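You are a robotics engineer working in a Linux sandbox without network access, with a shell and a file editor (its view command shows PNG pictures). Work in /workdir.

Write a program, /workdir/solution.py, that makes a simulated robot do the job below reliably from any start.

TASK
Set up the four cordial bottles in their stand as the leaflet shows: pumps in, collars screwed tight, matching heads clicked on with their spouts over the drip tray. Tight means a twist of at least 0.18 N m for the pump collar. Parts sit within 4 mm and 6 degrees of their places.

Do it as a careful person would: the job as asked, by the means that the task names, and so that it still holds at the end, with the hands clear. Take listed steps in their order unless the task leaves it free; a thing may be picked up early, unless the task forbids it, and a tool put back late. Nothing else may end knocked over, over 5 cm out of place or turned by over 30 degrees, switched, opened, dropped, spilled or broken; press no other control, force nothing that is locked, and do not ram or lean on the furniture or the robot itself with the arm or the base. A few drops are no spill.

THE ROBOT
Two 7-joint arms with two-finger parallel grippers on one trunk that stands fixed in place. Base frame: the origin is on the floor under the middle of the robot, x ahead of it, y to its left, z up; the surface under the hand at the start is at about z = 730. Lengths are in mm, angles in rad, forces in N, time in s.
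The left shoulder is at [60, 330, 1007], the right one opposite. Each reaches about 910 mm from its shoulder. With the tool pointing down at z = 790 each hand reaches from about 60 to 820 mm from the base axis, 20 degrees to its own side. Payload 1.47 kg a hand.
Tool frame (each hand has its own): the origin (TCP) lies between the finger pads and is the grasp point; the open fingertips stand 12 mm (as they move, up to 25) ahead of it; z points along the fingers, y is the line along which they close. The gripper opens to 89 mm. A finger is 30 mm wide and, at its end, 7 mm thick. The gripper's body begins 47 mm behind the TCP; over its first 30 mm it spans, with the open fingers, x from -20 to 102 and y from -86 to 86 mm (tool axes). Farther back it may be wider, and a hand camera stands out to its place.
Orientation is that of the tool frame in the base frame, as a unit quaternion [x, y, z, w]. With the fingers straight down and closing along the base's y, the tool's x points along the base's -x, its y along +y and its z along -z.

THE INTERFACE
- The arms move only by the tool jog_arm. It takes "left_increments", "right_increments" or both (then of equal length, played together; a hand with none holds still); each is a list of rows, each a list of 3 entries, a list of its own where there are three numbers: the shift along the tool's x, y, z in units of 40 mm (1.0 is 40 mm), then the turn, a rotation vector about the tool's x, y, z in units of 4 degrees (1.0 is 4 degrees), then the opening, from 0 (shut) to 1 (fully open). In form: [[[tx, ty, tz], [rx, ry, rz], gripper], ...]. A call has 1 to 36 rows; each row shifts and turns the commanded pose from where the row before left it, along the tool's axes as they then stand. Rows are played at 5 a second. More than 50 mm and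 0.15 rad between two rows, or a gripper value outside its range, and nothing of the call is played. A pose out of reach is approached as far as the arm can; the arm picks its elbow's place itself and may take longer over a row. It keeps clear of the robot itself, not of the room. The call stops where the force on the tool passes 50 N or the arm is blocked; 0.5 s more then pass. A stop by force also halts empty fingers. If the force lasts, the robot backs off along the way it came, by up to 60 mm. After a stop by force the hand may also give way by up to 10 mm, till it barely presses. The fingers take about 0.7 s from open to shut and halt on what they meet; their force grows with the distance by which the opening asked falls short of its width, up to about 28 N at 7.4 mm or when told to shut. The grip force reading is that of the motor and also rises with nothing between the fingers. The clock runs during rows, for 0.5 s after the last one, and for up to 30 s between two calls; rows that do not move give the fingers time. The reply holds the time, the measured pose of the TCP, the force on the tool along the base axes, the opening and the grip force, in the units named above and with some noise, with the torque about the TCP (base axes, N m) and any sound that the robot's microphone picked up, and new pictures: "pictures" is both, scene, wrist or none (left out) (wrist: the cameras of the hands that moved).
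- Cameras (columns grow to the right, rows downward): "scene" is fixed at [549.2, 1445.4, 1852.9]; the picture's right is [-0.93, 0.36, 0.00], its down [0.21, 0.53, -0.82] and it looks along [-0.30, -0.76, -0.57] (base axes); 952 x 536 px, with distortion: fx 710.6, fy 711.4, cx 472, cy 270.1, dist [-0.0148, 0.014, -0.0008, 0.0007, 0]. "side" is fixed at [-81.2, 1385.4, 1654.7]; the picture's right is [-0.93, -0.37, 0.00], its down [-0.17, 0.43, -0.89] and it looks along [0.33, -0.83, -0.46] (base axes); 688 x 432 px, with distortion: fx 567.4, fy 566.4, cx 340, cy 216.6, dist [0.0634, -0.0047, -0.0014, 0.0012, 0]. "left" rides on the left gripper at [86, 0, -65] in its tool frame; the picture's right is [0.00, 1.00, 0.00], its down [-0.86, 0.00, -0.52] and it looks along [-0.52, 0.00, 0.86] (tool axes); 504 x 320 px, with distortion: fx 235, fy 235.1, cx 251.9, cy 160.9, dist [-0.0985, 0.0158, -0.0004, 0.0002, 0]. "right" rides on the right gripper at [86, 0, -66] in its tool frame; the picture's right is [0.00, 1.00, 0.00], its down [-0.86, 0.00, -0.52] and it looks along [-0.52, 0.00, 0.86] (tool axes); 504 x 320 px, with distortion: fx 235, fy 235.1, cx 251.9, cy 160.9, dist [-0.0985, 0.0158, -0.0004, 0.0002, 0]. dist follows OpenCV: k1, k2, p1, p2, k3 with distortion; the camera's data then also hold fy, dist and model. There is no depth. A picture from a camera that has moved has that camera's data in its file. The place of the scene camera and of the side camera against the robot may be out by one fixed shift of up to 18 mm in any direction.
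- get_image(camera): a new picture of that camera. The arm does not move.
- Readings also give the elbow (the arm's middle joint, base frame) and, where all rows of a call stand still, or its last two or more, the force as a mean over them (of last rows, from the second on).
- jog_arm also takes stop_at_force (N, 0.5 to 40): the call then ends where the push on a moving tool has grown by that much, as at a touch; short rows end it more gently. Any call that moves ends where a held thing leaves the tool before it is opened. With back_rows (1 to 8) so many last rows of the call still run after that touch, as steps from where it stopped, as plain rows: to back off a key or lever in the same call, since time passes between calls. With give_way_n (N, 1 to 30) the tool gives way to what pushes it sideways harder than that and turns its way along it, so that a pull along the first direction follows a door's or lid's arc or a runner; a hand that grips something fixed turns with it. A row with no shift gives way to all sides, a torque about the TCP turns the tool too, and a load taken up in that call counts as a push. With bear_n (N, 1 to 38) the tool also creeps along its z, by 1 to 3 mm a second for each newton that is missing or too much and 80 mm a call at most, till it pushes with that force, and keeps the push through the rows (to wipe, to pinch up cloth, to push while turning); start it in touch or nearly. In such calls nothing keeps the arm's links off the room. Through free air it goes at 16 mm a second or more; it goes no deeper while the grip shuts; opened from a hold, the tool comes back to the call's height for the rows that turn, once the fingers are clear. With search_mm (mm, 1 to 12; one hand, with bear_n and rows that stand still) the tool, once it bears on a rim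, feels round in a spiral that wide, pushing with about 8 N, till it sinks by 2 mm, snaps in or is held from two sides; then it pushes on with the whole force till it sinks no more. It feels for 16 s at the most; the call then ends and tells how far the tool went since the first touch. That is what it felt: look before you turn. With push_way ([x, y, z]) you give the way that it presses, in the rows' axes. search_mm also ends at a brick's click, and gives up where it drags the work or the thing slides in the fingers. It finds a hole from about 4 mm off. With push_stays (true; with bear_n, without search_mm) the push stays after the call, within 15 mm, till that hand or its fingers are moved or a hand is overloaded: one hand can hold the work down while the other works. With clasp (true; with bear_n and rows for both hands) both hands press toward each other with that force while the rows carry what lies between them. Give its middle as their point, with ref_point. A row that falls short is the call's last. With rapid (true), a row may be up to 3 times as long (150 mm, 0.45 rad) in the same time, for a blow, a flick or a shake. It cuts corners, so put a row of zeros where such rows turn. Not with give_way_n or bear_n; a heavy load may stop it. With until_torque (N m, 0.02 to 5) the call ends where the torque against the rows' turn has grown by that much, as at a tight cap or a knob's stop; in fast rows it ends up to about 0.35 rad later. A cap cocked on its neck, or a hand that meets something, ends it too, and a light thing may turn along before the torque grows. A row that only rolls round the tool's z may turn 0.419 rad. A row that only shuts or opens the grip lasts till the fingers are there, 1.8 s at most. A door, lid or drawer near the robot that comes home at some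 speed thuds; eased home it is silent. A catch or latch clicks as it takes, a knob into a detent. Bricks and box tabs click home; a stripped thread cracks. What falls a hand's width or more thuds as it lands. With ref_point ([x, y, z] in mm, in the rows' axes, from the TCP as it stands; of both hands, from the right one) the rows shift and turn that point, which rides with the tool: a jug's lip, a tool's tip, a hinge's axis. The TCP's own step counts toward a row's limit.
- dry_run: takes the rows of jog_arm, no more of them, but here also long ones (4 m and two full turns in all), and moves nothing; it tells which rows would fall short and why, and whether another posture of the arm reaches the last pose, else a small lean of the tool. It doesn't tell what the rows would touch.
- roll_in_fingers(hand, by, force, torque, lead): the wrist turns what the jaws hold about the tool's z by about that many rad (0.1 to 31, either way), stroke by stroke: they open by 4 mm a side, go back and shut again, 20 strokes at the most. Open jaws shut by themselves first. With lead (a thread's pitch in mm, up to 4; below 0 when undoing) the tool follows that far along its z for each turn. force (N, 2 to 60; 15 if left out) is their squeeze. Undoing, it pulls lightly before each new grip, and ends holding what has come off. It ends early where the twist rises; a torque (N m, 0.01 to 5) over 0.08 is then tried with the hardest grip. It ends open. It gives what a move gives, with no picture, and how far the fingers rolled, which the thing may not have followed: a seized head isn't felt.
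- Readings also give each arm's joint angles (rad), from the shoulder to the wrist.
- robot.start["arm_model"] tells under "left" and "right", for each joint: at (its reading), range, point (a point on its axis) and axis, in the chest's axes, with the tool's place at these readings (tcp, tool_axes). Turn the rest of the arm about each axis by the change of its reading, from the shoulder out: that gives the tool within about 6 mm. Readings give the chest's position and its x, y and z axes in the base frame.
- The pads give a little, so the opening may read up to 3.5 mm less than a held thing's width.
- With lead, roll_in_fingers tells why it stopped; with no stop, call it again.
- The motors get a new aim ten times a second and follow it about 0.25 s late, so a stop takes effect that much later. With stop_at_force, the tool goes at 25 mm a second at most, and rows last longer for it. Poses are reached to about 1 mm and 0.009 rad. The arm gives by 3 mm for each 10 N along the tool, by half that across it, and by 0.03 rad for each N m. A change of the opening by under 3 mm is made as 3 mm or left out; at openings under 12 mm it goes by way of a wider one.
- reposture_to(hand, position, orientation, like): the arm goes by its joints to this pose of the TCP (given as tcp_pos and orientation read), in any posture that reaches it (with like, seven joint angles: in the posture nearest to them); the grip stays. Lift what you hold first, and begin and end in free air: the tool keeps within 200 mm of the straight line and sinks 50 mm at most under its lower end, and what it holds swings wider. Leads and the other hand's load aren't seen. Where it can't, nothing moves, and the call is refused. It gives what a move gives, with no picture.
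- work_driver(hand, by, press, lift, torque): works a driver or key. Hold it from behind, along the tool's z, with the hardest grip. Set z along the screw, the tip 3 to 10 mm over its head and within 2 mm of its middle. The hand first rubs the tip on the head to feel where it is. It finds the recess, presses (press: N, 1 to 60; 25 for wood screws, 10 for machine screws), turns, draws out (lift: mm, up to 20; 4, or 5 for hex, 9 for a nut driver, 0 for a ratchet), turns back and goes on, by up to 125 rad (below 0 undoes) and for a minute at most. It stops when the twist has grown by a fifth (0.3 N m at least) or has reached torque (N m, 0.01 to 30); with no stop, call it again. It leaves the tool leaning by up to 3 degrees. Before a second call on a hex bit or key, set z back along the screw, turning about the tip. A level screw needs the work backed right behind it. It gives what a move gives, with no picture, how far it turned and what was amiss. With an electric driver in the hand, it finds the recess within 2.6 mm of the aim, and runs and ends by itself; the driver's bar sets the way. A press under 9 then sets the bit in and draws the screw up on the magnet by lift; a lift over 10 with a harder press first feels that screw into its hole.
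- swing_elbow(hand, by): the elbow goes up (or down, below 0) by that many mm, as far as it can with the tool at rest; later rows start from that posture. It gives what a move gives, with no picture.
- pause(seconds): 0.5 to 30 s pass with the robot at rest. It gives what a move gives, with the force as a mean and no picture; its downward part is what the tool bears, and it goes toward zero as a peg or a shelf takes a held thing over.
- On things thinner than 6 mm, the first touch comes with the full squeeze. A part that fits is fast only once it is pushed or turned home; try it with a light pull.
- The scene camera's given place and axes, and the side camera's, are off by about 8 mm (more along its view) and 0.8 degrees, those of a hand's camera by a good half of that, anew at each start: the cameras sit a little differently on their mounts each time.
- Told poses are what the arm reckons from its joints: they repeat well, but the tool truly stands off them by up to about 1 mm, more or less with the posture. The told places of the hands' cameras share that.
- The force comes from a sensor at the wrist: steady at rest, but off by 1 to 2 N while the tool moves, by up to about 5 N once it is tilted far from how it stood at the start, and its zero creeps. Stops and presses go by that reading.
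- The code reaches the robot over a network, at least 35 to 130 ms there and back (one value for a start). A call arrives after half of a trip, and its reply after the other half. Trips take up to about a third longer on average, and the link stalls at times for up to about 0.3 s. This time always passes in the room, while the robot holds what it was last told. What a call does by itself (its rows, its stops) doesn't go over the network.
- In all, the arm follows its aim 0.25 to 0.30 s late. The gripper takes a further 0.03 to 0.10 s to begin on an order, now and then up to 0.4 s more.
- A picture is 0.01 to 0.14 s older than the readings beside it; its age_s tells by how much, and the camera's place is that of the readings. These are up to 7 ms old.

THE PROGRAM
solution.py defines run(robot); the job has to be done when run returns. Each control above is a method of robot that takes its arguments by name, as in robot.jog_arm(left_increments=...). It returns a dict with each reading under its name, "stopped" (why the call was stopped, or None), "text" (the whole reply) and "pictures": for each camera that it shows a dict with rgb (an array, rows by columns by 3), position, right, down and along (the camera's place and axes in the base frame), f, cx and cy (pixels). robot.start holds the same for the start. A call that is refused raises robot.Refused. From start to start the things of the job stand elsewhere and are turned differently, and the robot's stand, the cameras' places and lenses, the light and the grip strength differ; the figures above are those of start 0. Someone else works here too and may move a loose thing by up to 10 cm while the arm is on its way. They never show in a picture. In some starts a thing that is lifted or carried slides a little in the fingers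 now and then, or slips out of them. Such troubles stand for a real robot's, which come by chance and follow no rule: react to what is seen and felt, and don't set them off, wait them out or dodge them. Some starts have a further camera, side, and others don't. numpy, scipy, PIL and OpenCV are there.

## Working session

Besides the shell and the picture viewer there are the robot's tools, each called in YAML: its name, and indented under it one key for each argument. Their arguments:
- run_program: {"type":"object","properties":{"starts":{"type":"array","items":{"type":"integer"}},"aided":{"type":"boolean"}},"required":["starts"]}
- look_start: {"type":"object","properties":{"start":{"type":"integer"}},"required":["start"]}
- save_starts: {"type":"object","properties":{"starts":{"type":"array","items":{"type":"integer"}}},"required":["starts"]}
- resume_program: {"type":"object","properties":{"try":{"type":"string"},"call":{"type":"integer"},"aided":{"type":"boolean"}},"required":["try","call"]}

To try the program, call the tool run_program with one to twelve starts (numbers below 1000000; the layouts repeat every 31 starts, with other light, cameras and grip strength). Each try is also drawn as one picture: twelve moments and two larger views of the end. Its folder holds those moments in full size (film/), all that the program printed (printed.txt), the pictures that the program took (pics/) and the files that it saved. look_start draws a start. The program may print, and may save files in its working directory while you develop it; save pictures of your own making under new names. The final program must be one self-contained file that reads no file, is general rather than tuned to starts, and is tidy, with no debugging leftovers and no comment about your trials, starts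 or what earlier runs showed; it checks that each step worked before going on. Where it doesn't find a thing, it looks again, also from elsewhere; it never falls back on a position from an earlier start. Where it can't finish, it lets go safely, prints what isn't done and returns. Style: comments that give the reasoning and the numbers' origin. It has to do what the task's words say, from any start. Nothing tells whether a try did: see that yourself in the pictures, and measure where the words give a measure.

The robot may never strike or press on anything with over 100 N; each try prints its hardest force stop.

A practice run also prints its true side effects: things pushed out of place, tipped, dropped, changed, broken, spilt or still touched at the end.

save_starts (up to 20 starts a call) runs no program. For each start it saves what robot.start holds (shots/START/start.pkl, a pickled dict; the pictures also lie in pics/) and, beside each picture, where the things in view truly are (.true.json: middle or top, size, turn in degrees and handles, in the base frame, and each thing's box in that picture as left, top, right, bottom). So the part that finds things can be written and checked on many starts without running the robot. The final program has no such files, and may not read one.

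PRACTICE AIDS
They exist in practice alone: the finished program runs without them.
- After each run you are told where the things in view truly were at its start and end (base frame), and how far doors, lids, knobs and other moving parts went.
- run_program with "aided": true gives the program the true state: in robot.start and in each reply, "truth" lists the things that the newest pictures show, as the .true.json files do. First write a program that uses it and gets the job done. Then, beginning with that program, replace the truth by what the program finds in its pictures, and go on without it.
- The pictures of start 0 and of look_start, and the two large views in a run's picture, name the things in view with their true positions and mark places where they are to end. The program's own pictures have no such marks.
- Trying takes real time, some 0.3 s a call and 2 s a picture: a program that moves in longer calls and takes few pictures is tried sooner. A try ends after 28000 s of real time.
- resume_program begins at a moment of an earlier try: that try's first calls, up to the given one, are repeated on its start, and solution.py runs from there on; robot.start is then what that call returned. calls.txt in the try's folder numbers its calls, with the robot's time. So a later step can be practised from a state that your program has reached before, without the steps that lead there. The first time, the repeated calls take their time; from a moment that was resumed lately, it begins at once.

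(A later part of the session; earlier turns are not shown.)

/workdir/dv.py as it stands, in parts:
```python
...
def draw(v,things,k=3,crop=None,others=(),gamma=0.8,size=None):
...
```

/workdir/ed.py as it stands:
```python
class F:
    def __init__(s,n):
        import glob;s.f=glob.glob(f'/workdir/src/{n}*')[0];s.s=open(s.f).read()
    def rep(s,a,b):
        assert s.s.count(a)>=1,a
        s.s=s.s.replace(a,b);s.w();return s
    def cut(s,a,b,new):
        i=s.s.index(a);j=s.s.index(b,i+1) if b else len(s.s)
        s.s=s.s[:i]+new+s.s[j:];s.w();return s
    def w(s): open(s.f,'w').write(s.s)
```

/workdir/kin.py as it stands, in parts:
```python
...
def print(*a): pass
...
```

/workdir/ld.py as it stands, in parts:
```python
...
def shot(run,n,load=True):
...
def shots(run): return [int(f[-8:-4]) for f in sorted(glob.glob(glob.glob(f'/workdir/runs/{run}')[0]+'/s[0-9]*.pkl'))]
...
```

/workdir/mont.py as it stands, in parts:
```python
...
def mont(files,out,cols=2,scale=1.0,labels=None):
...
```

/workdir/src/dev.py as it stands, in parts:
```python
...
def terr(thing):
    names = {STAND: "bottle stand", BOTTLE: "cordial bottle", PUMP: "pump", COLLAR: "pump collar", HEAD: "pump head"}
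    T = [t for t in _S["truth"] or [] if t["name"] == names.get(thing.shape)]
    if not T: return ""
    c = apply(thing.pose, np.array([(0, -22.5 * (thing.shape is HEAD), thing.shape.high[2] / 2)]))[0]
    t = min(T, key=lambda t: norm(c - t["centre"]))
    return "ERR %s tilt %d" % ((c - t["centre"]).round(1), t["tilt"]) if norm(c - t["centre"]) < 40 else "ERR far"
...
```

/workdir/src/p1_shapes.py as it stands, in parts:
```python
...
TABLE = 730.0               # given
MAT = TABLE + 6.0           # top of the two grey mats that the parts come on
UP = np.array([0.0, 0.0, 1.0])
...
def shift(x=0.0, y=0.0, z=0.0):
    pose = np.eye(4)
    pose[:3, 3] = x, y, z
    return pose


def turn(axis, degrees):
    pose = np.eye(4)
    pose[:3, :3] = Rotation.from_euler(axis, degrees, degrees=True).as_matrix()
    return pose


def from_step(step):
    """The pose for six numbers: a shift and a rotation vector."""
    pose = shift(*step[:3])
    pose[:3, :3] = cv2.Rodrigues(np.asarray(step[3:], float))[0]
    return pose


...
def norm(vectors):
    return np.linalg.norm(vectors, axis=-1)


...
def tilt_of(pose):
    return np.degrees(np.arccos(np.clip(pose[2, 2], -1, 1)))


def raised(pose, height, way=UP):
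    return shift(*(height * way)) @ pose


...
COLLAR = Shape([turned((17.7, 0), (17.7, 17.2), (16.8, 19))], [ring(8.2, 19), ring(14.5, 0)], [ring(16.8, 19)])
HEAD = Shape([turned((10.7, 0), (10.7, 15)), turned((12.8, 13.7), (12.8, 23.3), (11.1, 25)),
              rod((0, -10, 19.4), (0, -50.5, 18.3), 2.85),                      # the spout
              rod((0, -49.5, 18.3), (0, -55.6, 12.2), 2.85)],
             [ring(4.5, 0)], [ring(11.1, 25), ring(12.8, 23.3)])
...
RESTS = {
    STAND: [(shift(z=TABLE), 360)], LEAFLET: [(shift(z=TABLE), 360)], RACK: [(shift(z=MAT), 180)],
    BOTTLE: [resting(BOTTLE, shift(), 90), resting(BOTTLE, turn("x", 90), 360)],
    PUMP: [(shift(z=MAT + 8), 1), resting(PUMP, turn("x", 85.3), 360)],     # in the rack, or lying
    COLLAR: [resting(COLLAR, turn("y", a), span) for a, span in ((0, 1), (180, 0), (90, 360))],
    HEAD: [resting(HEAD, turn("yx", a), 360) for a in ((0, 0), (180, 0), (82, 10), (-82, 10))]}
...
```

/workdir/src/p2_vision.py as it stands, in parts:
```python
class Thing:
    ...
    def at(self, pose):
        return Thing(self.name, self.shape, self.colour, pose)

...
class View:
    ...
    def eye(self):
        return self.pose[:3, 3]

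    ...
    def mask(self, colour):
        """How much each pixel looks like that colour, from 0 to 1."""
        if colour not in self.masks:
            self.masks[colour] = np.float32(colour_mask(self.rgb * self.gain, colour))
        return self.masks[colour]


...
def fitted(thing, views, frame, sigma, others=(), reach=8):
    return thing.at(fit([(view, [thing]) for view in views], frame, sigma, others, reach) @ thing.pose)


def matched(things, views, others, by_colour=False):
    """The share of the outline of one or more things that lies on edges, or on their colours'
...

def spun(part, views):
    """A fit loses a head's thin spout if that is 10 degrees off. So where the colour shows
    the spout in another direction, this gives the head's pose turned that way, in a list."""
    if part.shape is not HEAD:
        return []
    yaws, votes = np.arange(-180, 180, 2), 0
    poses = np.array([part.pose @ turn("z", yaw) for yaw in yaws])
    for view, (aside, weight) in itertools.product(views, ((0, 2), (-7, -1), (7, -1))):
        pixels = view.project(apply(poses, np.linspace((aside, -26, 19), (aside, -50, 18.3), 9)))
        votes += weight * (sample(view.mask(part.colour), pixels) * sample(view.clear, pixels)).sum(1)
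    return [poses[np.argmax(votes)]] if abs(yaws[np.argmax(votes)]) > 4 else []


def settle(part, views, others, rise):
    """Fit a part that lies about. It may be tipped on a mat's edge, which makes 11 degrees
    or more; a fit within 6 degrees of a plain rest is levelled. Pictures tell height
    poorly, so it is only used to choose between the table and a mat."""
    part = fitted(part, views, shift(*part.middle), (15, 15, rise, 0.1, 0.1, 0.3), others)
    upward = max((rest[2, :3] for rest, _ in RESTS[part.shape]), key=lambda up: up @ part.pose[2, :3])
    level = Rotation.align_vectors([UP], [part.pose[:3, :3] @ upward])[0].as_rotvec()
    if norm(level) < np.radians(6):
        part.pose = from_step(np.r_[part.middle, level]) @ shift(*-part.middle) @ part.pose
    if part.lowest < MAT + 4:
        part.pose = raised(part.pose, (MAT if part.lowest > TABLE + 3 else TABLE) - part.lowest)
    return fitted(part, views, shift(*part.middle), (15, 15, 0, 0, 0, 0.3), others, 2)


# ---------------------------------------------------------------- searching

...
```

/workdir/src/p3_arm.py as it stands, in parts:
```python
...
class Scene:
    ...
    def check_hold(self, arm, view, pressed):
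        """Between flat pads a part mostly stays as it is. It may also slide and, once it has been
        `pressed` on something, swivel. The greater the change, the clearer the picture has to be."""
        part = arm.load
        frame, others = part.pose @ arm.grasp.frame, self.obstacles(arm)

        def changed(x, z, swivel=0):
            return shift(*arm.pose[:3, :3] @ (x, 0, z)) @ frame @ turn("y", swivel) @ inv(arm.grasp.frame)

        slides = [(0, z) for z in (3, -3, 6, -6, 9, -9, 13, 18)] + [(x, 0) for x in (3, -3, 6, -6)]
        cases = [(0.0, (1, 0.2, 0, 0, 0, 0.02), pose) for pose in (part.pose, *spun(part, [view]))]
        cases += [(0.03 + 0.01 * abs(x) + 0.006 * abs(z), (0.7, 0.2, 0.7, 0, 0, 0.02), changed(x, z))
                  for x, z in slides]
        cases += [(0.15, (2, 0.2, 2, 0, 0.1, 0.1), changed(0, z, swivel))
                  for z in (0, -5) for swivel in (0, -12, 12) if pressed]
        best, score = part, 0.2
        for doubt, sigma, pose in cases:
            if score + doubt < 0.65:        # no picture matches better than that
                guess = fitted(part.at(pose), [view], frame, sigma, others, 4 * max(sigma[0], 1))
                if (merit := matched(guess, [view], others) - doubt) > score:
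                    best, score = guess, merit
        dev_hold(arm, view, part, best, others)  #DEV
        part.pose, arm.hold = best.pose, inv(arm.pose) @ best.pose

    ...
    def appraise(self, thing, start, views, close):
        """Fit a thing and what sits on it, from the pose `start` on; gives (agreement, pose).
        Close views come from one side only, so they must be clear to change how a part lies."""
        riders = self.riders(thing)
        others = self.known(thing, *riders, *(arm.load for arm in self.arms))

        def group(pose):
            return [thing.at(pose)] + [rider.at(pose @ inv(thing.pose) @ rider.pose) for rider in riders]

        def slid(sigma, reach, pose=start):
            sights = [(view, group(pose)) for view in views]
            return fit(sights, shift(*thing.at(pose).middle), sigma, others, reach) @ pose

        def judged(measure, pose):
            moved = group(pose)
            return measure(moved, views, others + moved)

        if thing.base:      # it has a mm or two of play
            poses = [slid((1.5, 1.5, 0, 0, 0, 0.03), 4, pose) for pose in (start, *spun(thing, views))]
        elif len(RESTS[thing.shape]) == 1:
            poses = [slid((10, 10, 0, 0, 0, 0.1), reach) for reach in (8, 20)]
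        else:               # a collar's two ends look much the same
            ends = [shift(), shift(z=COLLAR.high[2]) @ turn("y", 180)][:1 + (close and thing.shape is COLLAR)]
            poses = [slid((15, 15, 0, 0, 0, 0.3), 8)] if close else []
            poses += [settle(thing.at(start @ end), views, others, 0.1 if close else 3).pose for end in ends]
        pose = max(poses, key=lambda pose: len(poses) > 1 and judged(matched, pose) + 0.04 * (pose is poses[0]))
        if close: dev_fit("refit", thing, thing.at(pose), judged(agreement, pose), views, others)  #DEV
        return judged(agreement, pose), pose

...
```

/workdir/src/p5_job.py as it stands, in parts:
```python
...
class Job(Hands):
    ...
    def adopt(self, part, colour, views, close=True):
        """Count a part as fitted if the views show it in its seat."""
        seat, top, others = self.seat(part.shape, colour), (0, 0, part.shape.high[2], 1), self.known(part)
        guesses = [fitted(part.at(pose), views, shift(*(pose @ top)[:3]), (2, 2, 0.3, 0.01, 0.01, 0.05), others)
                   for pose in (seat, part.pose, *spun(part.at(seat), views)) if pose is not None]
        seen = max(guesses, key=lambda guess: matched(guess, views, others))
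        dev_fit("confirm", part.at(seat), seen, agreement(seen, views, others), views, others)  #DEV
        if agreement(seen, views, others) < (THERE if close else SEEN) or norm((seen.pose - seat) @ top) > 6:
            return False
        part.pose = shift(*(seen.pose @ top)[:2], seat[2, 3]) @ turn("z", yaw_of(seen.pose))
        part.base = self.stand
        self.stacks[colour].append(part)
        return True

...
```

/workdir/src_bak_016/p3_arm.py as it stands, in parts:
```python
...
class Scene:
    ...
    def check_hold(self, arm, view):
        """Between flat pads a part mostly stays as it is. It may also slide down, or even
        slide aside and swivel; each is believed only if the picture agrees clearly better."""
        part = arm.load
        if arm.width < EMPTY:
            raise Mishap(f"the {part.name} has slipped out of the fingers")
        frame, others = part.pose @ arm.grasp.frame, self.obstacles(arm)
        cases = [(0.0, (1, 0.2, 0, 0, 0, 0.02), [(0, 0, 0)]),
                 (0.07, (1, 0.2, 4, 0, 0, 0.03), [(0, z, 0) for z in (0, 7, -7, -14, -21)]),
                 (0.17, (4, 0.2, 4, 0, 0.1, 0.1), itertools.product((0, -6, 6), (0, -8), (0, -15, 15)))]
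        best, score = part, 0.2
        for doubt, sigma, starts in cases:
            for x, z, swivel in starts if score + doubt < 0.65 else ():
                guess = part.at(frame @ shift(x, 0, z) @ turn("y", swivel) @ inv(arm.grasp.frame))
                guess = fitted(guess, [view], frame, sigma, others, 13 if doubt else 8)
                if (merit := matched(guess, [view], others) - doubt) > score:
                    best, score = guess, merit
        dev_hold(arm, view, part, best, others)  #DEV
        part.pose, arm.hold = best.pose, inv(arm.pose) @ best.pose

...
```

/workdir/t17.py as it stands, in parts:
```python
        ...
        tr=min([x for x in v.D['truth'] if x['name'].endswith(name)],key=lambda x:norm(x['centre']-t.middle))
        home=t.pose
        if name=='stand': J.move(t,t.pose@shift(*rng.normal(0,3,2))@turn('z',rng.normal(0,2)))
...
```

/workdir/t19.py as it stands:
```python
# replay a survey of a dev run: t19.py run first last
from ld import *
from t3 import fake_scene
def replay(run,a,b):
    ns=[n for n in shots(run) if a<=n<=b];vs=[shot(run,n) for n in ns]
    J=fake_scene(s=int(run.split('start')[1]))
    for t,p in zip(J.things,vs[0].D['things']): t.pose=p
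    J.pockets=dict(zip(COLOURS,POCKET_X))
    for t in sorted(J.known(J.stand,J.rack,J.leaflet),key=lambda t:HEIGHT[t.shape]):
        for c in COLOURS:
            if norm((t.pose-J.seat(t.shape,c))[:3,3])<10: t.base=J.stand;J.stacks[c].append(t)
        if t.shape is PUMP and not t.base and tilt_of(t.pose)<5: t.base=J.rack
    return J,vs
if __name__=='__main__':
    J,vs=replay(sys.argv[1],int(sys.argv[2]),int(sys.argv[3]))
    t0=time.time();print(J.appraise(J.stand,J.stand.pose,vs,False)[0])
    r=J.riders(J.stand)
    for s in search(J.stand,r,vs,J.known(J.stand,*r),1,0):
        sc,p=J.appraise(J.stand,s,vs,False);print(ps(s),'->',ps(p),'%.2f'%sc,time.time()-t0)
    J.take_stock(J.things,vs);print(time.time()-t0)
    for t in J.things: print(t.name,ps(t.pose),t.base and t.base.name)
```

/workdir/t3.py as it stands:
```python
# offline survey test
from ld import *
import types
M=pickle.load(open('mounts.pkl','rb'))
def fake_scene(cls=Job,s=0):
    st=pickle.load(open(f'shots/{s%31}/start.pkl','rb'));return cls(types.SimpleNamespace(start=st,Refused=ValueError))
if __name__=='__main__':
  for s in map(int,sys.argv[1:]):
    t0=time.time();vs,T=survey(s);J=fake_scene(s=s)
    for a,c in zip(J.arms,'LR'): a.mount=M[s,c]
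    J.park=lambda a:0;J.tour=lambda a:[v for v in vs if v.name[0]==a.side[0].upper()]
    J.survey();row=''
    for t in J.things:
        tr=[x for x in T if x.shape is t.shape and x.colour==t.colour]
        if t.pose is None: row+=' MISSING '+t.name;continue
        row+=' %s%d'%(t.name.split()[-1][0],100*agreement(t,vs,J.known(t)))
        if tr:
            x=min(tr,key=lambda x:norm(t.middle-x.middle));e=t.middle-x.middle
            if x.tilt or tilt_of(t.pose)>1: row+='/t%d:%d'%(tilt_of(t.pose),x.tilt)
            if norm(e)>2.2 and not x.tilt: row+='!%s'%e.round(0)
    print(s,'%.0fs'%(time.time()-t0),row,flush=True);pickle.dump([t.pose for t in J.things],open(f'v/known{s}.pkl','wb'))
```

```bash
cd /workdir && cat > e1.py <<'EOF'
from ed import F
f=F('p3')
f.cut('''        else:               # a collar's two ends''','''        pose = max(poses''','''        elif not close:
            poses = [settle(thing.at(start), views, others, 3).pose]
        else:               # it may be tipped otherwise than it seemed, and a collar's two ends look much the same
            middle = thing.at(start).middle
            tips = [shift()] + [turn(axis, by) for axis in "xy" for by in (-11, 11)]
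            starts = [shift(*middle) @ tip @ shift(*-middle) @ start for tip in tips]
            starts += [start @ shift(z=COLLAR.high[2]) @ turn("y", 180)] * (thing.shape is COLLAR)
            poses = [slid((15, 15, 0, 0, 0, 0.3), 8)] + [settle(thing.at(s), views, others, 0.1).pose for s in starts]
''')
f.rep("cases = [(0.0, (1, 0.2, 0, 0, 0, 0.02), pose) for pose in (part.pose, *spun(part, [view]))]",
"cases = [(doubt, (1, 0.2, 0, 0, 0, 0.02), pose)\n                 for doubt, pose in zip((0, 0.05), (part.pose, *spun(part, [view], 40)))]")
f=F('p2')
f.rep('def spun(part, views):','def spun(part, views, span=180):').rep('np.arange(-180, 180, 2), 0','np.arange(-span, span, 2), 0')
F('p5').rep("seen = max(guesses, key=lambda guess: matched(guess, views, others))","seen = max(guesses, key=lambda guess: matched(guess, views, others) + 0.04 * (guess is guesses[0]))")
EOF
python3 e1.py; (python3 t17.py collar '019*' > v/c1.txt;python3 t17.py head '019*' | awk '!/^  / || $0 ~ /\[ ?-?[0-9]\./' >> v/c1.txt ) &  python3 t17.py collar '016*' '018*' > v/c2.txt; wait; cat v/c1.txt v/c2.txt; cat t15.py
```

```text
019_start109 8 err [0.7 0.9] agr [0.36 0.57] neg [0.03 0.11]
019_start111 8 err [0.6 0.8] agr [0.45 0.68] neg [0.03 0.06]
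019_start114 8 err [0.5 0.6] agr [0.42 0.54] neg [0.   0.05]
019_start115 8 err [0.8 1.4] agr [0.35 0.57] neg [0.03 0.09]
019_start119 8 err [1.1 1.5] agr [0.38 0.56] neg [0.03 0.03]
019_start121 4 err [0.8 1.5] agr [0.49 0.63] neg [0.04]
   019_start122 417 [ 1.3 -0.5  3.8] 0.50 (745.4 -231.3 733.5 y0.1 t11.5) 8.0 0
   019_start122 419 [ 2.4 -0.9  3.8] 0.45 (746.6 -231.7 733.5 y0.1 t11.5) 8.0 0
019_start122 8 err [0.6 2.6] agr [0.44 0.49] neg [0.08 0.08]
   019_start75 281 [ 5.  -0.6  2.5] 0.32 (659.0 -150.6 736.0 y0.0 t0.0) 48.0 11
   019_start75 283 [4.6 0.7 2.5] 0.28 (658.6 -149.3 736.0 y-0.0 t0.0) 48.0 11
019_start75 8 err [0.9 5. ] agr [0.28 0.52] neg [0.01 0.12]
019_start93 10 err [0.7 2. ] agr [0.45 0.64] neg [0.03 0.07 0.28]
019_start96 8 err [0.5 0.7] agr [0.42 0.62] neg [0.01 0.13]
019_start97 8 err [1.4 2. ] agr [0.35 0.4 ] neg [0.03 0.05]
019_start99 8 err [0.8 1.1] agr [0.41 0.53] neg [0.08 0.09]
019_start109 8 err [  0.9 323.7] agr [0.5  0.58] neg [0. 0.]
019_start111 8 err [  0.6 312.6] agr [0.4  0.57] neg [0. 0.]
019_start114 8 err [  0.8 343. ] agr [0.46 0.51] neg [0.   0.03]
019_start115 6 err [  2.1 254.2] agr [0.41 0.46] neg [0.   0.01]
019_start119 6 err [  1.2 313.4] agr [0.42 0.5 ] neg [0. 0.]
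019_start122 10 err [  0.8 374.2] agr [0.25 0.52] neg [0.   0.   0.02]
019_start75 8 err [  1.  177.1] agr [0.4  0.56] neg [0. 0.]
019_start93 8 err [ 0.8 95.8] agr [0.57 0.59] neg [0. 0.]
   019_start96 435 [ 0.8  0.6 -0.5] 0.32 (603.3 -273.2 731.7 y159.5 t9.0) 157.0 0
   019_start96 453 [ 1.2 -0.  -1.4] 0.33 (605.4 -275.2 731.6 y159.9 t8.8) 157.0 0
019_start96 13 err [  1.1 161.8] agr [0.32 0.57] neg [0. 0. 0.]
019_start97 8 err [  1.5 329.7] agr [0.4  0.51] neg [0. 0.]
019_start99 8 err [  0.7 371.4] agr [0.38 0.52] neg [0. 0.]
016_start63 4 err [0.7 0.9] agr [0.51 0.59] neg [0.07]
016_start69 8 err [0.5 0.9] agr [0.54 0.63] neg [0.05 0.17]
016_start70 8 err [0.5 0.8] agr [0.39 0.44] neg [0.03 0.06]
   016_start72 256 [ 0.2 -0.8  2.8] 0.53 (626.0 -355.4 738.4 y-0.9 t7.9) -169.0 0
016_start72 10 err [0.7 0.8] agr [0.53 0.57] neg [0.04 0.08 0.16]
   016_start75 313 [ 6.8 -1.1  5.1] 0.38 (659.4 -151.3 738.7 y-0.1 t8.7) 48.0 11
   016_start75 346 [ 5.8 -1.1  4.7] 0.36 (658.6 -151.1 738.3 y0.7 t7.3) 48.0 11
   016_start75 379 [ 5.4 -0.5  2.5] 0.32 (659.4 -150.5 736.0 y-0.0 t0.0) 48.0 11
016_start75 7 err [1.2 6.9] agr [0.32 0.52] neg [0.02 0.09]
016_start76 9 err [0.8 1.6] agr [0.39 0.49] neg [0.06 0.09 0.15]
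016_start79 8 err [0.7 0.8] agr [0.52 0.58] neg [0.07 0.41]
   016_start84 317 [ 0.9 -0.3  2.4] 0.48 (653.9 -131.5 737.9 y-0.1 t6.2) 167.0 0
   016_start84 350 [ 0.9 -0.2  2.4] 0.49 (653.9 -131.4 738.0 y-0.1 t6.5) 167.0 0
   016_start84 383 [-2.4  0.4 -1.7] 0.47 (647.4 -130.1 734.1 y0.1 t13.4) 167.0 0
016_start84 10 err [0.4 2.5] agr [0.44 0.48] neg [0.04 0.04 0.05]
018_start63 8 err [0.4 0.8] agr [0.47 0.55] neg [0.03 0.05]
018_start69 6 err [0.2 0.7] agr [0.53 0.58] neg [0.03 0.13]
018_start70 4 err [0.2 0.5] agr [0.5  0.58] neg [0.02]
   018_start72 256 [0.4 0.7 2.9] 0.55 (626.5 -352.4 738.5 y0.8 t8.1) -169.0 0
   018_start72 472 [0.9 1.  3. ] 0.52 (753.5 -317.3 732.7 y0.3 t8.6) 63.0 0
018_start72 9 err [0.6 1.4] agr [0.52 0.59] neg [0.   0.01 0.03]
018_start75 2 err [1.4 1.4] agr [0.51 0.53] neg []
018_start76 6 err [1.  1.3] agr [0.4  0.48] neg [0.05 0.11]
018_start79 8 err [0.6 1. ] agr [0.52 0.57] neg [0.08 0.12]
   018_start84 332 [1.1 0.  2.3] 0.49 (654.1 -131.0 737.9 y-0.0 t6.1) 167.0 0
018_start84 8 err [0.4 1.1] agr [0.44 0.5 ] neg [0.05 0.06]
from t13 import *
import types
def check(v,pose,pr=False):
    part=v.nom.at(pose);arm=types.SimpleNamespace(load=part,width=20,grasp=v.G,pose=v.D['pose'])
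    Scene.check_hold(types.SimpleNamespace(obstacles=lambda a:v.o),arm,v,pr);return part
for nm in sys.argv[1:]:
    sh=globals()[nm];A=collections.defaultdict(list);t0=time.time()
    for k,v in enumerate(c4.held(R,sh)):
        tr=true_of(v,v.nom)
        if tr is None: tr=(np.zeros(3),0)
        slip=tr[0]@v.fr[:3,:3]
        def err(p): return ((p.pose-v.nom.pose)[:3,3])@v.fr[:3,:3]
        e=err(check(v,v.nom.pose))
        if norm(e-slip)>2.5: print(nm,v.r,v.n,'true',slip.round(1),'est',e.round(1))
        if norm(slip)>2.2: continue
        A['none'].append(e)
        if k%4==0:
            for lab,m in (('z4',(0,0,4)),('z7',(0,0,7)),('x4',(4,0,0))):
                A[lab].append(err(check(v,shift(*v.D['pose'][:3,:3]@m*(-1)**(k//4))@v.nom.pose)))
            A['sw8'].append(err(check(v,v.fr@turn('y',8*(-1)**(k//4))@inv(v.G.frame),True)))
    for lab,a in A.items():
        a=abs(np.array(a));print(nm,lab,len(a),'x',np.percentile(a[:,0],[50,90,100]).round(1),'z',np.percentile(a[:,2],[50,90,100]).round(1))
    print('%.0f s'%(time.time()-t0))
```

```bash
cd /workdir && cat > t21.py <<'EOF'
from t19 import *
cases=[('019_start75',281,283,0,28),('019_start122',417,419,385,413),('016_start75',313,313,0,28),('018_start72',472,474,440,470),('016_start84',383,383,0,28),('018_start72',256,256,0,28)]
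ims=[]
for run,a,b,s0,s1 in cases:
    vs=[shot(run,n) for n in sorted({a,b})];sv=[shot(run,n) for n in shots(run) if s0<=n<=s1];sv=[v for v in sv if v.eye[2]>1080];v=vs[0]
    aim=v.D['pose'][:3,3]
    t=min([t for t in v.T if t.shape is COLLAR and t.pose is not None],key=lambda t:norm(t.middle-aim));o=[x for x in v.T if x is not t and x.pose is not None]
    so=[x for x in shot(run,shots(run)[shots(run).index(sv[-1].n)+1]).T if x.pose is not None and norm(x.middle-t.middle)>15]
    tr=min([x for x in v.D['truth'] if x['name']=='pump collar'],key=lambda x:norm(x['centre']-t.middle));print(run,a,len(sv),tr['centre'],tr['tilt'])
    T=t.at(shift(*tr['centre'])@turn('y',tr['tilt'])@shift(z=-9.3))
    for nm,g in (('believed',t),('true',T)):
        g=fitted(g,vs,shift(*g.middle),(15,15,0,0,0,.3),o)
        h=fitted(g,sv,shift(*g.middle),(15,15,0,0,0,.3),so,2)
        print('  ',nm,(g.middle-tr['centre']).round(1),'%.0f'%tilt_of(g.pose),'close %.2f'%matched(g,vs,o),'survey %.2f refit %.2f'%(matched(g,sv,so),matched(h,sv,so)))
        ims.append(draw(vs[-1],[g],crop=T,size=300,others=o))
    for nm,w,oo in (('close',vs,o),('joint',vs*2+sv,so)):
        g=t
        for _ in range(2): g=fitted(g,w,shift(*g.middle),(15,15,3,.15,.15,.3),oo)
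        print('   free',nm,(g.middle-tr['centre']).round(1),'%.0f'%tilt_of(g.pose),'%.2f'%matched(g,vs,o))
mont(ims,'v/a.png',4)
EOF
python3 t21.py
```

```text
019_start75 281 9 [654.0, -150.0, 743.0] 11
   believed [ 4.7 -0.5  2.5] 0 close 0.26 survey 0.16 refit 0.40
   true [ 2.  -0.3  0.2] 11 close 0.45 survey 0.40 refit 0.55
   free close [ 0.  -0.4 -1.7] 12 0.62
   free joint [ 0.2 -0.4 -1.6] 11 0.62
019_start122 417 9 [746.0, -231.0, 739.0] 0
   believed [ 1.9 -0.8  3.8] 11 close 0.39 survey 0.24 refit 0.38
   true [-0.3  0.5  0.2] 0 close 0.68 survey 0.26 refit 0.33
   free close [-0.2  0.4  0.4] 0 0.68
   free joint [-0.2  0.4  0.5] 0 0.68
016_start75 313 9 [654.0, -150.0, 743.0] 11
   believed [ 3.5 -0.9  2.5] 0 close 0.26 survey 0.22 refit 0.45
   true [ 1.5 -0.3  0.2] 11 close 0.52 survey 0.48 refit 0.52
   free close [-0.2 -0.3 -1.4] 12 0.58
   free joint [ 0.4 -0.4 -0.8] 12 0.57Traceback (most recent call last):
  File "/workdir/t21.py", line 5, in <module>
    vs=[shot(run,n) for n in sorted({a,b})];sv=[shot(run,n) for n in shots(run) if s0<=n<=s1];sv=[v for v in sv if v.eye[2]>1080];v=vs[0]
        ~~~~^^^^^^^
  File "/workdir/ld.py", line 12, in shot
    d=glob.glob(f'/workdir/runs/{run}')[0];D=pickle.load(open(f'{d}/s{n:04d}.pkl','rb'))
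                                                         ~~~~^^^^^^^^^^^^^^^^^^^^^^^^^^
FileNotFoundError: [Errno 2] No such file or directory: '/workdir/runs/018_start72/s0474.pkl'
```

View /workdir/v/a.png

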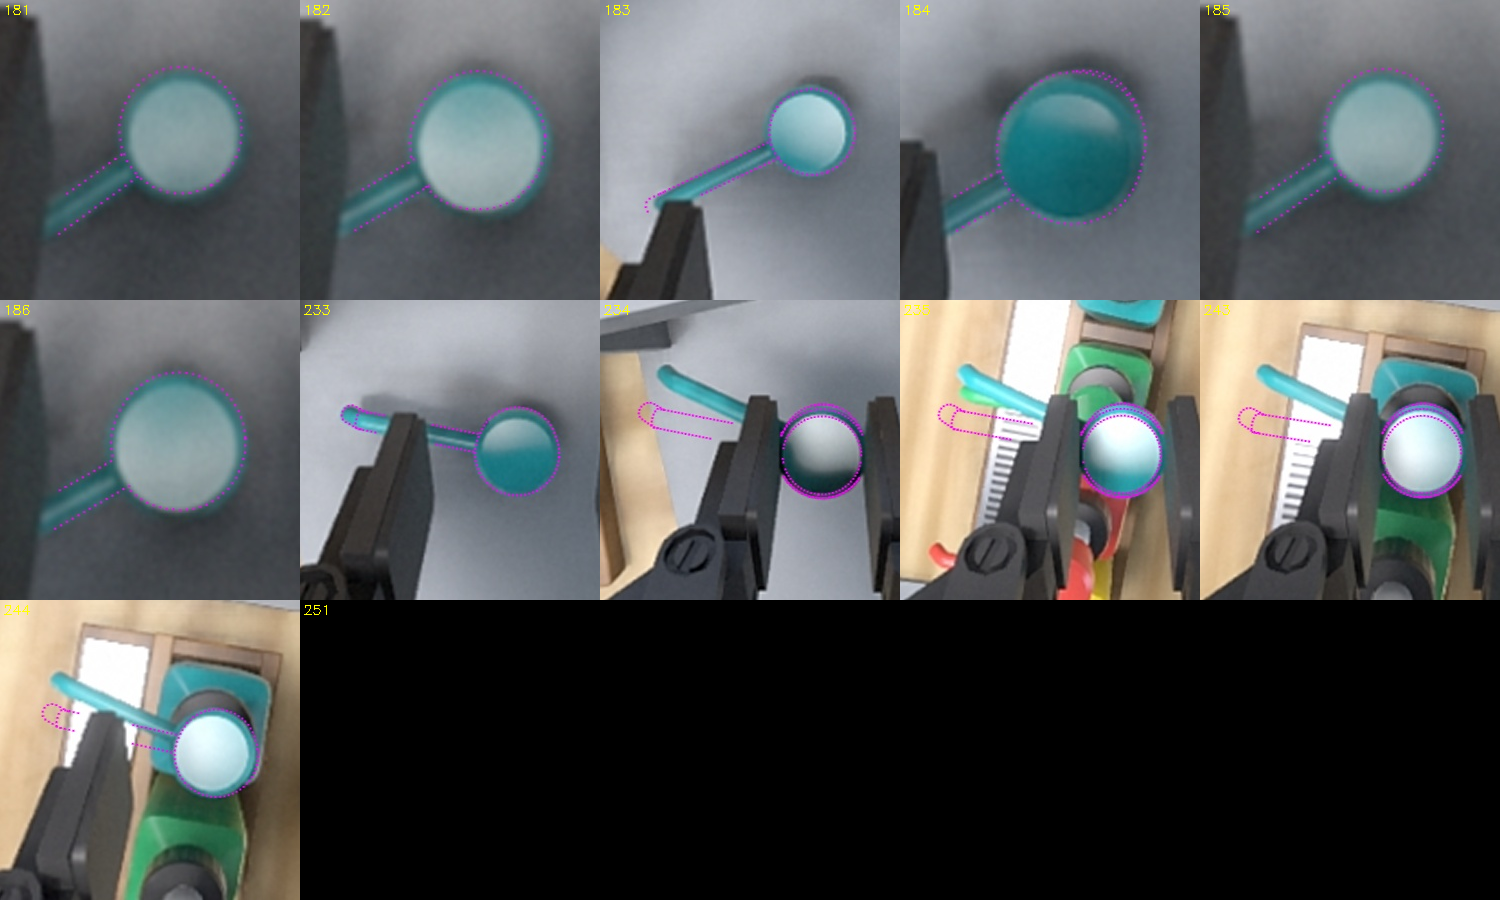

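```bash
cd /workdir && cat > e1.py <<'EOF'
from ed import F
f=F('p3')
f.cut('''        elif not close:
''','''        if close: dev_fit''','''        else:               # a collar's two ends look much the same
            ends = [shift(), shift(z=COLLAR.high[2]) @ turn("y", 180)][:1 + (close and thing.shape is COLLAR)]
            poses = [slid((15, 15, 0, 0, 0, 0.3), 8)] if close else []
            poses += [settle(thing.at(start @ end), views, others).pose for end in ends]
        pose = max(poses, key=lambda pose: len(poses) > 1 and judged(matched, pose) + 0.06 * (pose is poses[0]))
''')
F('p2').cut('def settle(','# ---------------------------------------------------------------- searching','''def settle(part, views, others):
    """Fit a part that lies about. It may be tipped from a mat's edge down to the table, which
    makes 11 degrees or more; a fit within 7 degrees of a plain rest is levelled. Pictures
    tell height poorly, so it is only used to choose between the table and a mat."""
    for reach in (8, 2):
        part = fitted(part, views, shift(*part.middle), (15, 15, 3, 0.15, 0.15, 0.3), others, reach)
    upward = max((rest[2, :3] for rest, _ in RESTS[part.shape]), key=lambda up: up @ part.pose[2, :3])
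    level = Rotation.align_vectors([UP], [part.pose[:3, :3] @ upward])[0].as_rotvec()
    if plain := norm(level) < np.radians(7):
        part.pose = from_step(np.r_[part.middle, level]) @ shift(*-part.middle) @ part.pose
    if part.lowest < MAT + 4:
        part.pose = raised(part.pose, (MAT if plain and part.lowest > TABLE + 3 else TABLE) - part.lowest)
    return fitted(part, views, shift(*part.middle), (15, 15, 0, 0, 0, 0.3), others, 4)


''')
EOF
python3 e1.py; sed -i "s/^        home=t.pose/        if t.colour=='yellow': continue\n        home=t.pose/" t17.py; (python3 t17.py collar '019*' > v/c1.txt;python3 t17.py head '019*' '018*' >> v/c1.txt ) &  python3 t17.py collar '016*' '018*' > v/c2.txt; python3 t17.py bottle '019*' '018*69' >> v/c2.txt; wait; cat v/c1.txt v/c2.txt
```

```text
019_start109 8 err [0.7 0.9] agr [0.36 0.57] neg [0.03 0.11]
019_start111 8 err [0.6 0.8] agr [0.45 0.68] neg [0.03 0.06]
019_start114 8 err [0.5 0.6] agr [0.42 0.54] neg [0.   0.05]
019_start115 8 err [0.8 1.4] agr [0.35 0.57] neg [0.03 0.09]
019_start119 8 err [1.1 1.5] agr [0.38 0.56] neg [0.03 0.03]
019_start121 4 err [0.8 1.5] agr [0.49 0.63] neg [0.04]
019_start122 8 err [0.5 0.6] agr [0.44 0.51] neg [0.08 0.08]
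019_start75 8 err [0.9 1.9] agr [0.44 0.53] neg [0.01 0.18]
019_start93 10 err [0.7 2. ] agr [0.45 0.64] neg [0.03 0.07 0.28]
019_start96 8 err [0.5 0.7] agr [0.42 0.62] neg [0.01 0.13]
019_start97 8 err [1.4 2. ] agr [0.35 0.4 ] neg [0.03 0.05]
019_start99 8 err [0.9 1.3] agr [0.41 0.52] neg [0.08 0.09]
019_start109 6 err [0.9 1. ] agr [0.5  0.59] neg [0. 0.]
019_start111 6 err [0.5 0.6] agr [0.4  0.55] neg [0. 0.]
019_start114 6 err [0.4 1.1] agr [0.47 0.51] neg [0.   0.03]
019_start115 4 err [1.9 2.1] agr [0.41 0.45] neg [0.]
019_start119 4 err [1.1 1.2] agr [0.42 0.46] neg [0.01]
   019_start122 467 [-1.5  2.4  0.5] 0.20 (508.3 -64.1 730.0 y-145.4 t0.0) -145.0 0
019_start122 8 err [0.8 2.8] agr [0.2  0.52] neg [0. 0.]
019_start75 6 err [0.9 1.8] agr [0.49 0.59] neg [0.   0.02]
019_start93 6 err [0.7 1.1] agr [0.57 0.59] neg [0. 0.]
   019_start96 453 [ 0.8  0.4 -0.3] 0.34 (604.2 -273.7 731.7 y159.6 t9.4) 157.0 0
   019_start96 462 [-0.1  0.5 -0.5] 0.46 (601.1 -272.8 731.7 y155.7 t9.1) 157.0 0
019_start96 11 err [0.9 1.3] agr [0.29 0.53] neg [0. 0. 0.]
019_start97 6 err [1.3 1.9] agr [0.4 0.5] neg [0. 0.]
019_start99 6 err [0.7 0.9] agr [0.38 0.52] neg [0. 0.]
018_start63 6 err [1.  1.9] agr [0.5  0.53] neg [0. 0.]
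018_start72 8 err [0.6 0.8] agr [0.47 0.55] neg [0. 0.]
018_start79 6 err [1.  1.3] agr [0.45 0.58] neg [0. 0.]
016_start63 4 err [0.7 0.9] agr [0.51 0.59] neg [0.07]
016_start69 8 err [0.5 0.9] agr [0.54 0.63] neg [0.05 0.17]
016_start70 8 err [0.5 0.8] agr [0.39 0.44] neg [0.03 0.06]
016_start72 10 err [0.7 1.2] agr [0.52 0.57] neg [0.04 0.08 0.16]
016_start75 7 err [1.1 1.2] agr [0.52 0.56] neg [0.02 0.09]
016_start76 9 err [0.8 1.6] agr [0.39 0.49] neg [0.06 0.09 0.15]
016_start79 8 err [0.7 0.8] agr [0.52 0.58] neg [0.07 0.3 ]
016_start84 10 err [0.3 0.5] agr [0.43 0.45] neg [0.04 0.04 0.05]
018_start63 8 err [0.4 0.8] agr [0.47 0.55] neg [0.03 0.05]
018_start69 6 err [0.2 0.7] agr [0.53 0.58] neg [0.03 0.09]
018_start70 4 err [0.2 0.5] agr [0.5  0.58] neg [0.02]
   018_start72 472 [0.9 1.  3. ] 0.52 (753.5 -317.3 732.7 y0.3 t8.6) 63.0 0
018_start72 9 err [0.6 1.4] agr [0.52 0.59] neg [0.   0.01 0.03]
018_start75 2 err [1.4 1.4] agr [0.51 0.53] neg []
018_start76 6 err [1.  1.3] agr [0.4  0.48] neg [0.05 0.11]
018_start79 8 err [0.6 1. ] agr [0.52 0.57] neg [0.08 0.12]
018_start84 8 err [0.4 1. ] agr [0.43 0.47] neg [0.05 0.06]
019_start109 6 err [0.5 1.5] agr [0.34 0.4 ] neg [0. 0.]
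019_start111 6 err [0.3 1.1] agr [0.38 0.45] neg [0. 0.]
019_start114 4 err [0.7 0.8] agr [0.38 0.43] neg [0.01]
019_start115 6 err [1.  1.4] agr [0.35 0.38] neg [0.   0.02]
019_start119 6 err [0.7 1.2] agr [0.3  0.34] neg [0.   0.01]
019_start121 6 err [0.8 1. ] agr [0.42 0.49] neg [0.   0.01]
019_start122 6 err [1.  1.2] agr [0.29 0.4 ] neg [0. 0.]
019_start75 6 err [1.1 1.3] agr [0.46 0.53] neg [0. 0.]
019_start93 6 err [0.8 1.1] agr [0.43 0.5 ] neg [0.   0.01]
019_start96 6 err [0.5 1.3] agr [0.4  0.43] neg [0.02 0.08]
019_start97 6 err [1.8 2.1] agr [0.28 0.32] neg [0.   0.01]
019_start99 6 err [0.6 0.9] agr [0.28 0.37] neg [0.03 0.05]
018_start69 6 err [0.6 0.8] agr [0.29 0.51] neg [0. 0.]
```

```bash
cd /workdir && cat > t22.py <<'EOF'
from t19 import *
ims=[]
for run,a in [('019_start122',467),('019_start122',465),('019_start96',453),('019_start96',462)]:
    v=shot(run,a);vs=[v];t=[t for t in v.T if t.name=='teal head'][0];o=[x for x in v.T if x is not t and x.pose is not None]
    T=[x for x in v.true if x.shape is HEAD][0]
    for nm,g in (('true',fitted(T,vs,shift(*T.middle),(15,15,0,0,0,.3),o,2)),('slid',fitted(T,vs,shift(*T.middle),(15,15,0,0,0,.3),o)),('settle',settle(T,vs,o))):
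        print(run,a,nm,(g.middle-T.middle).round(1),'%.0f'%tilt_of(g.pose),'%.2f %.2f'%(matched(g,vs,o),matched(g,vs,o,True)))
        ims.append(draw(v,[g],crop=T,size=300,others=o))
    v.rgb=np.dstack([v.mask('teal')]*3);ims.append(draw(v,[T],crop=T,size=300,others=o))
mont(ims,'v/a.png',4)
EOF
python3 t22.py
```

```text
019_start122 467 true [ 0.5 -0.3 -0. ] 0 0.43 0.15
019_start122 467 slid [-1.6  2.5 -0. ] 0 0.21 0.19
019_start122 467 settle [-3.1  4.3 -0. ] 0 0.21 0.17
019_start122 465 true [0.6 0.1 0. ] 0 0.42 0.35
019_start122 465 slid [0.6 0.1 0. ] 0 0.42 0.35
019_start122 465 settle [0.6 0.1 0. ] 0 0.42 0.35
019_start96 453 true [ 0.4  0.5 -0. ] 0 0.20 0.28
019_start96 453 slid [-0.1 -1.5 -0. ] 0 0.25 0.42
019_start96 453 settle [ 0.9  0.3 -0.8] 9 0.32 0.36
019_start96 462 true [-0.3 -1.   0. ] 0 0.65 0.57
019_start96 462 slid [-0.3 -1.   0. ] 0 0.65 0.57
019_start96 462 settle [-0.3 -1.   0. ] 0 0.65 0.57
```

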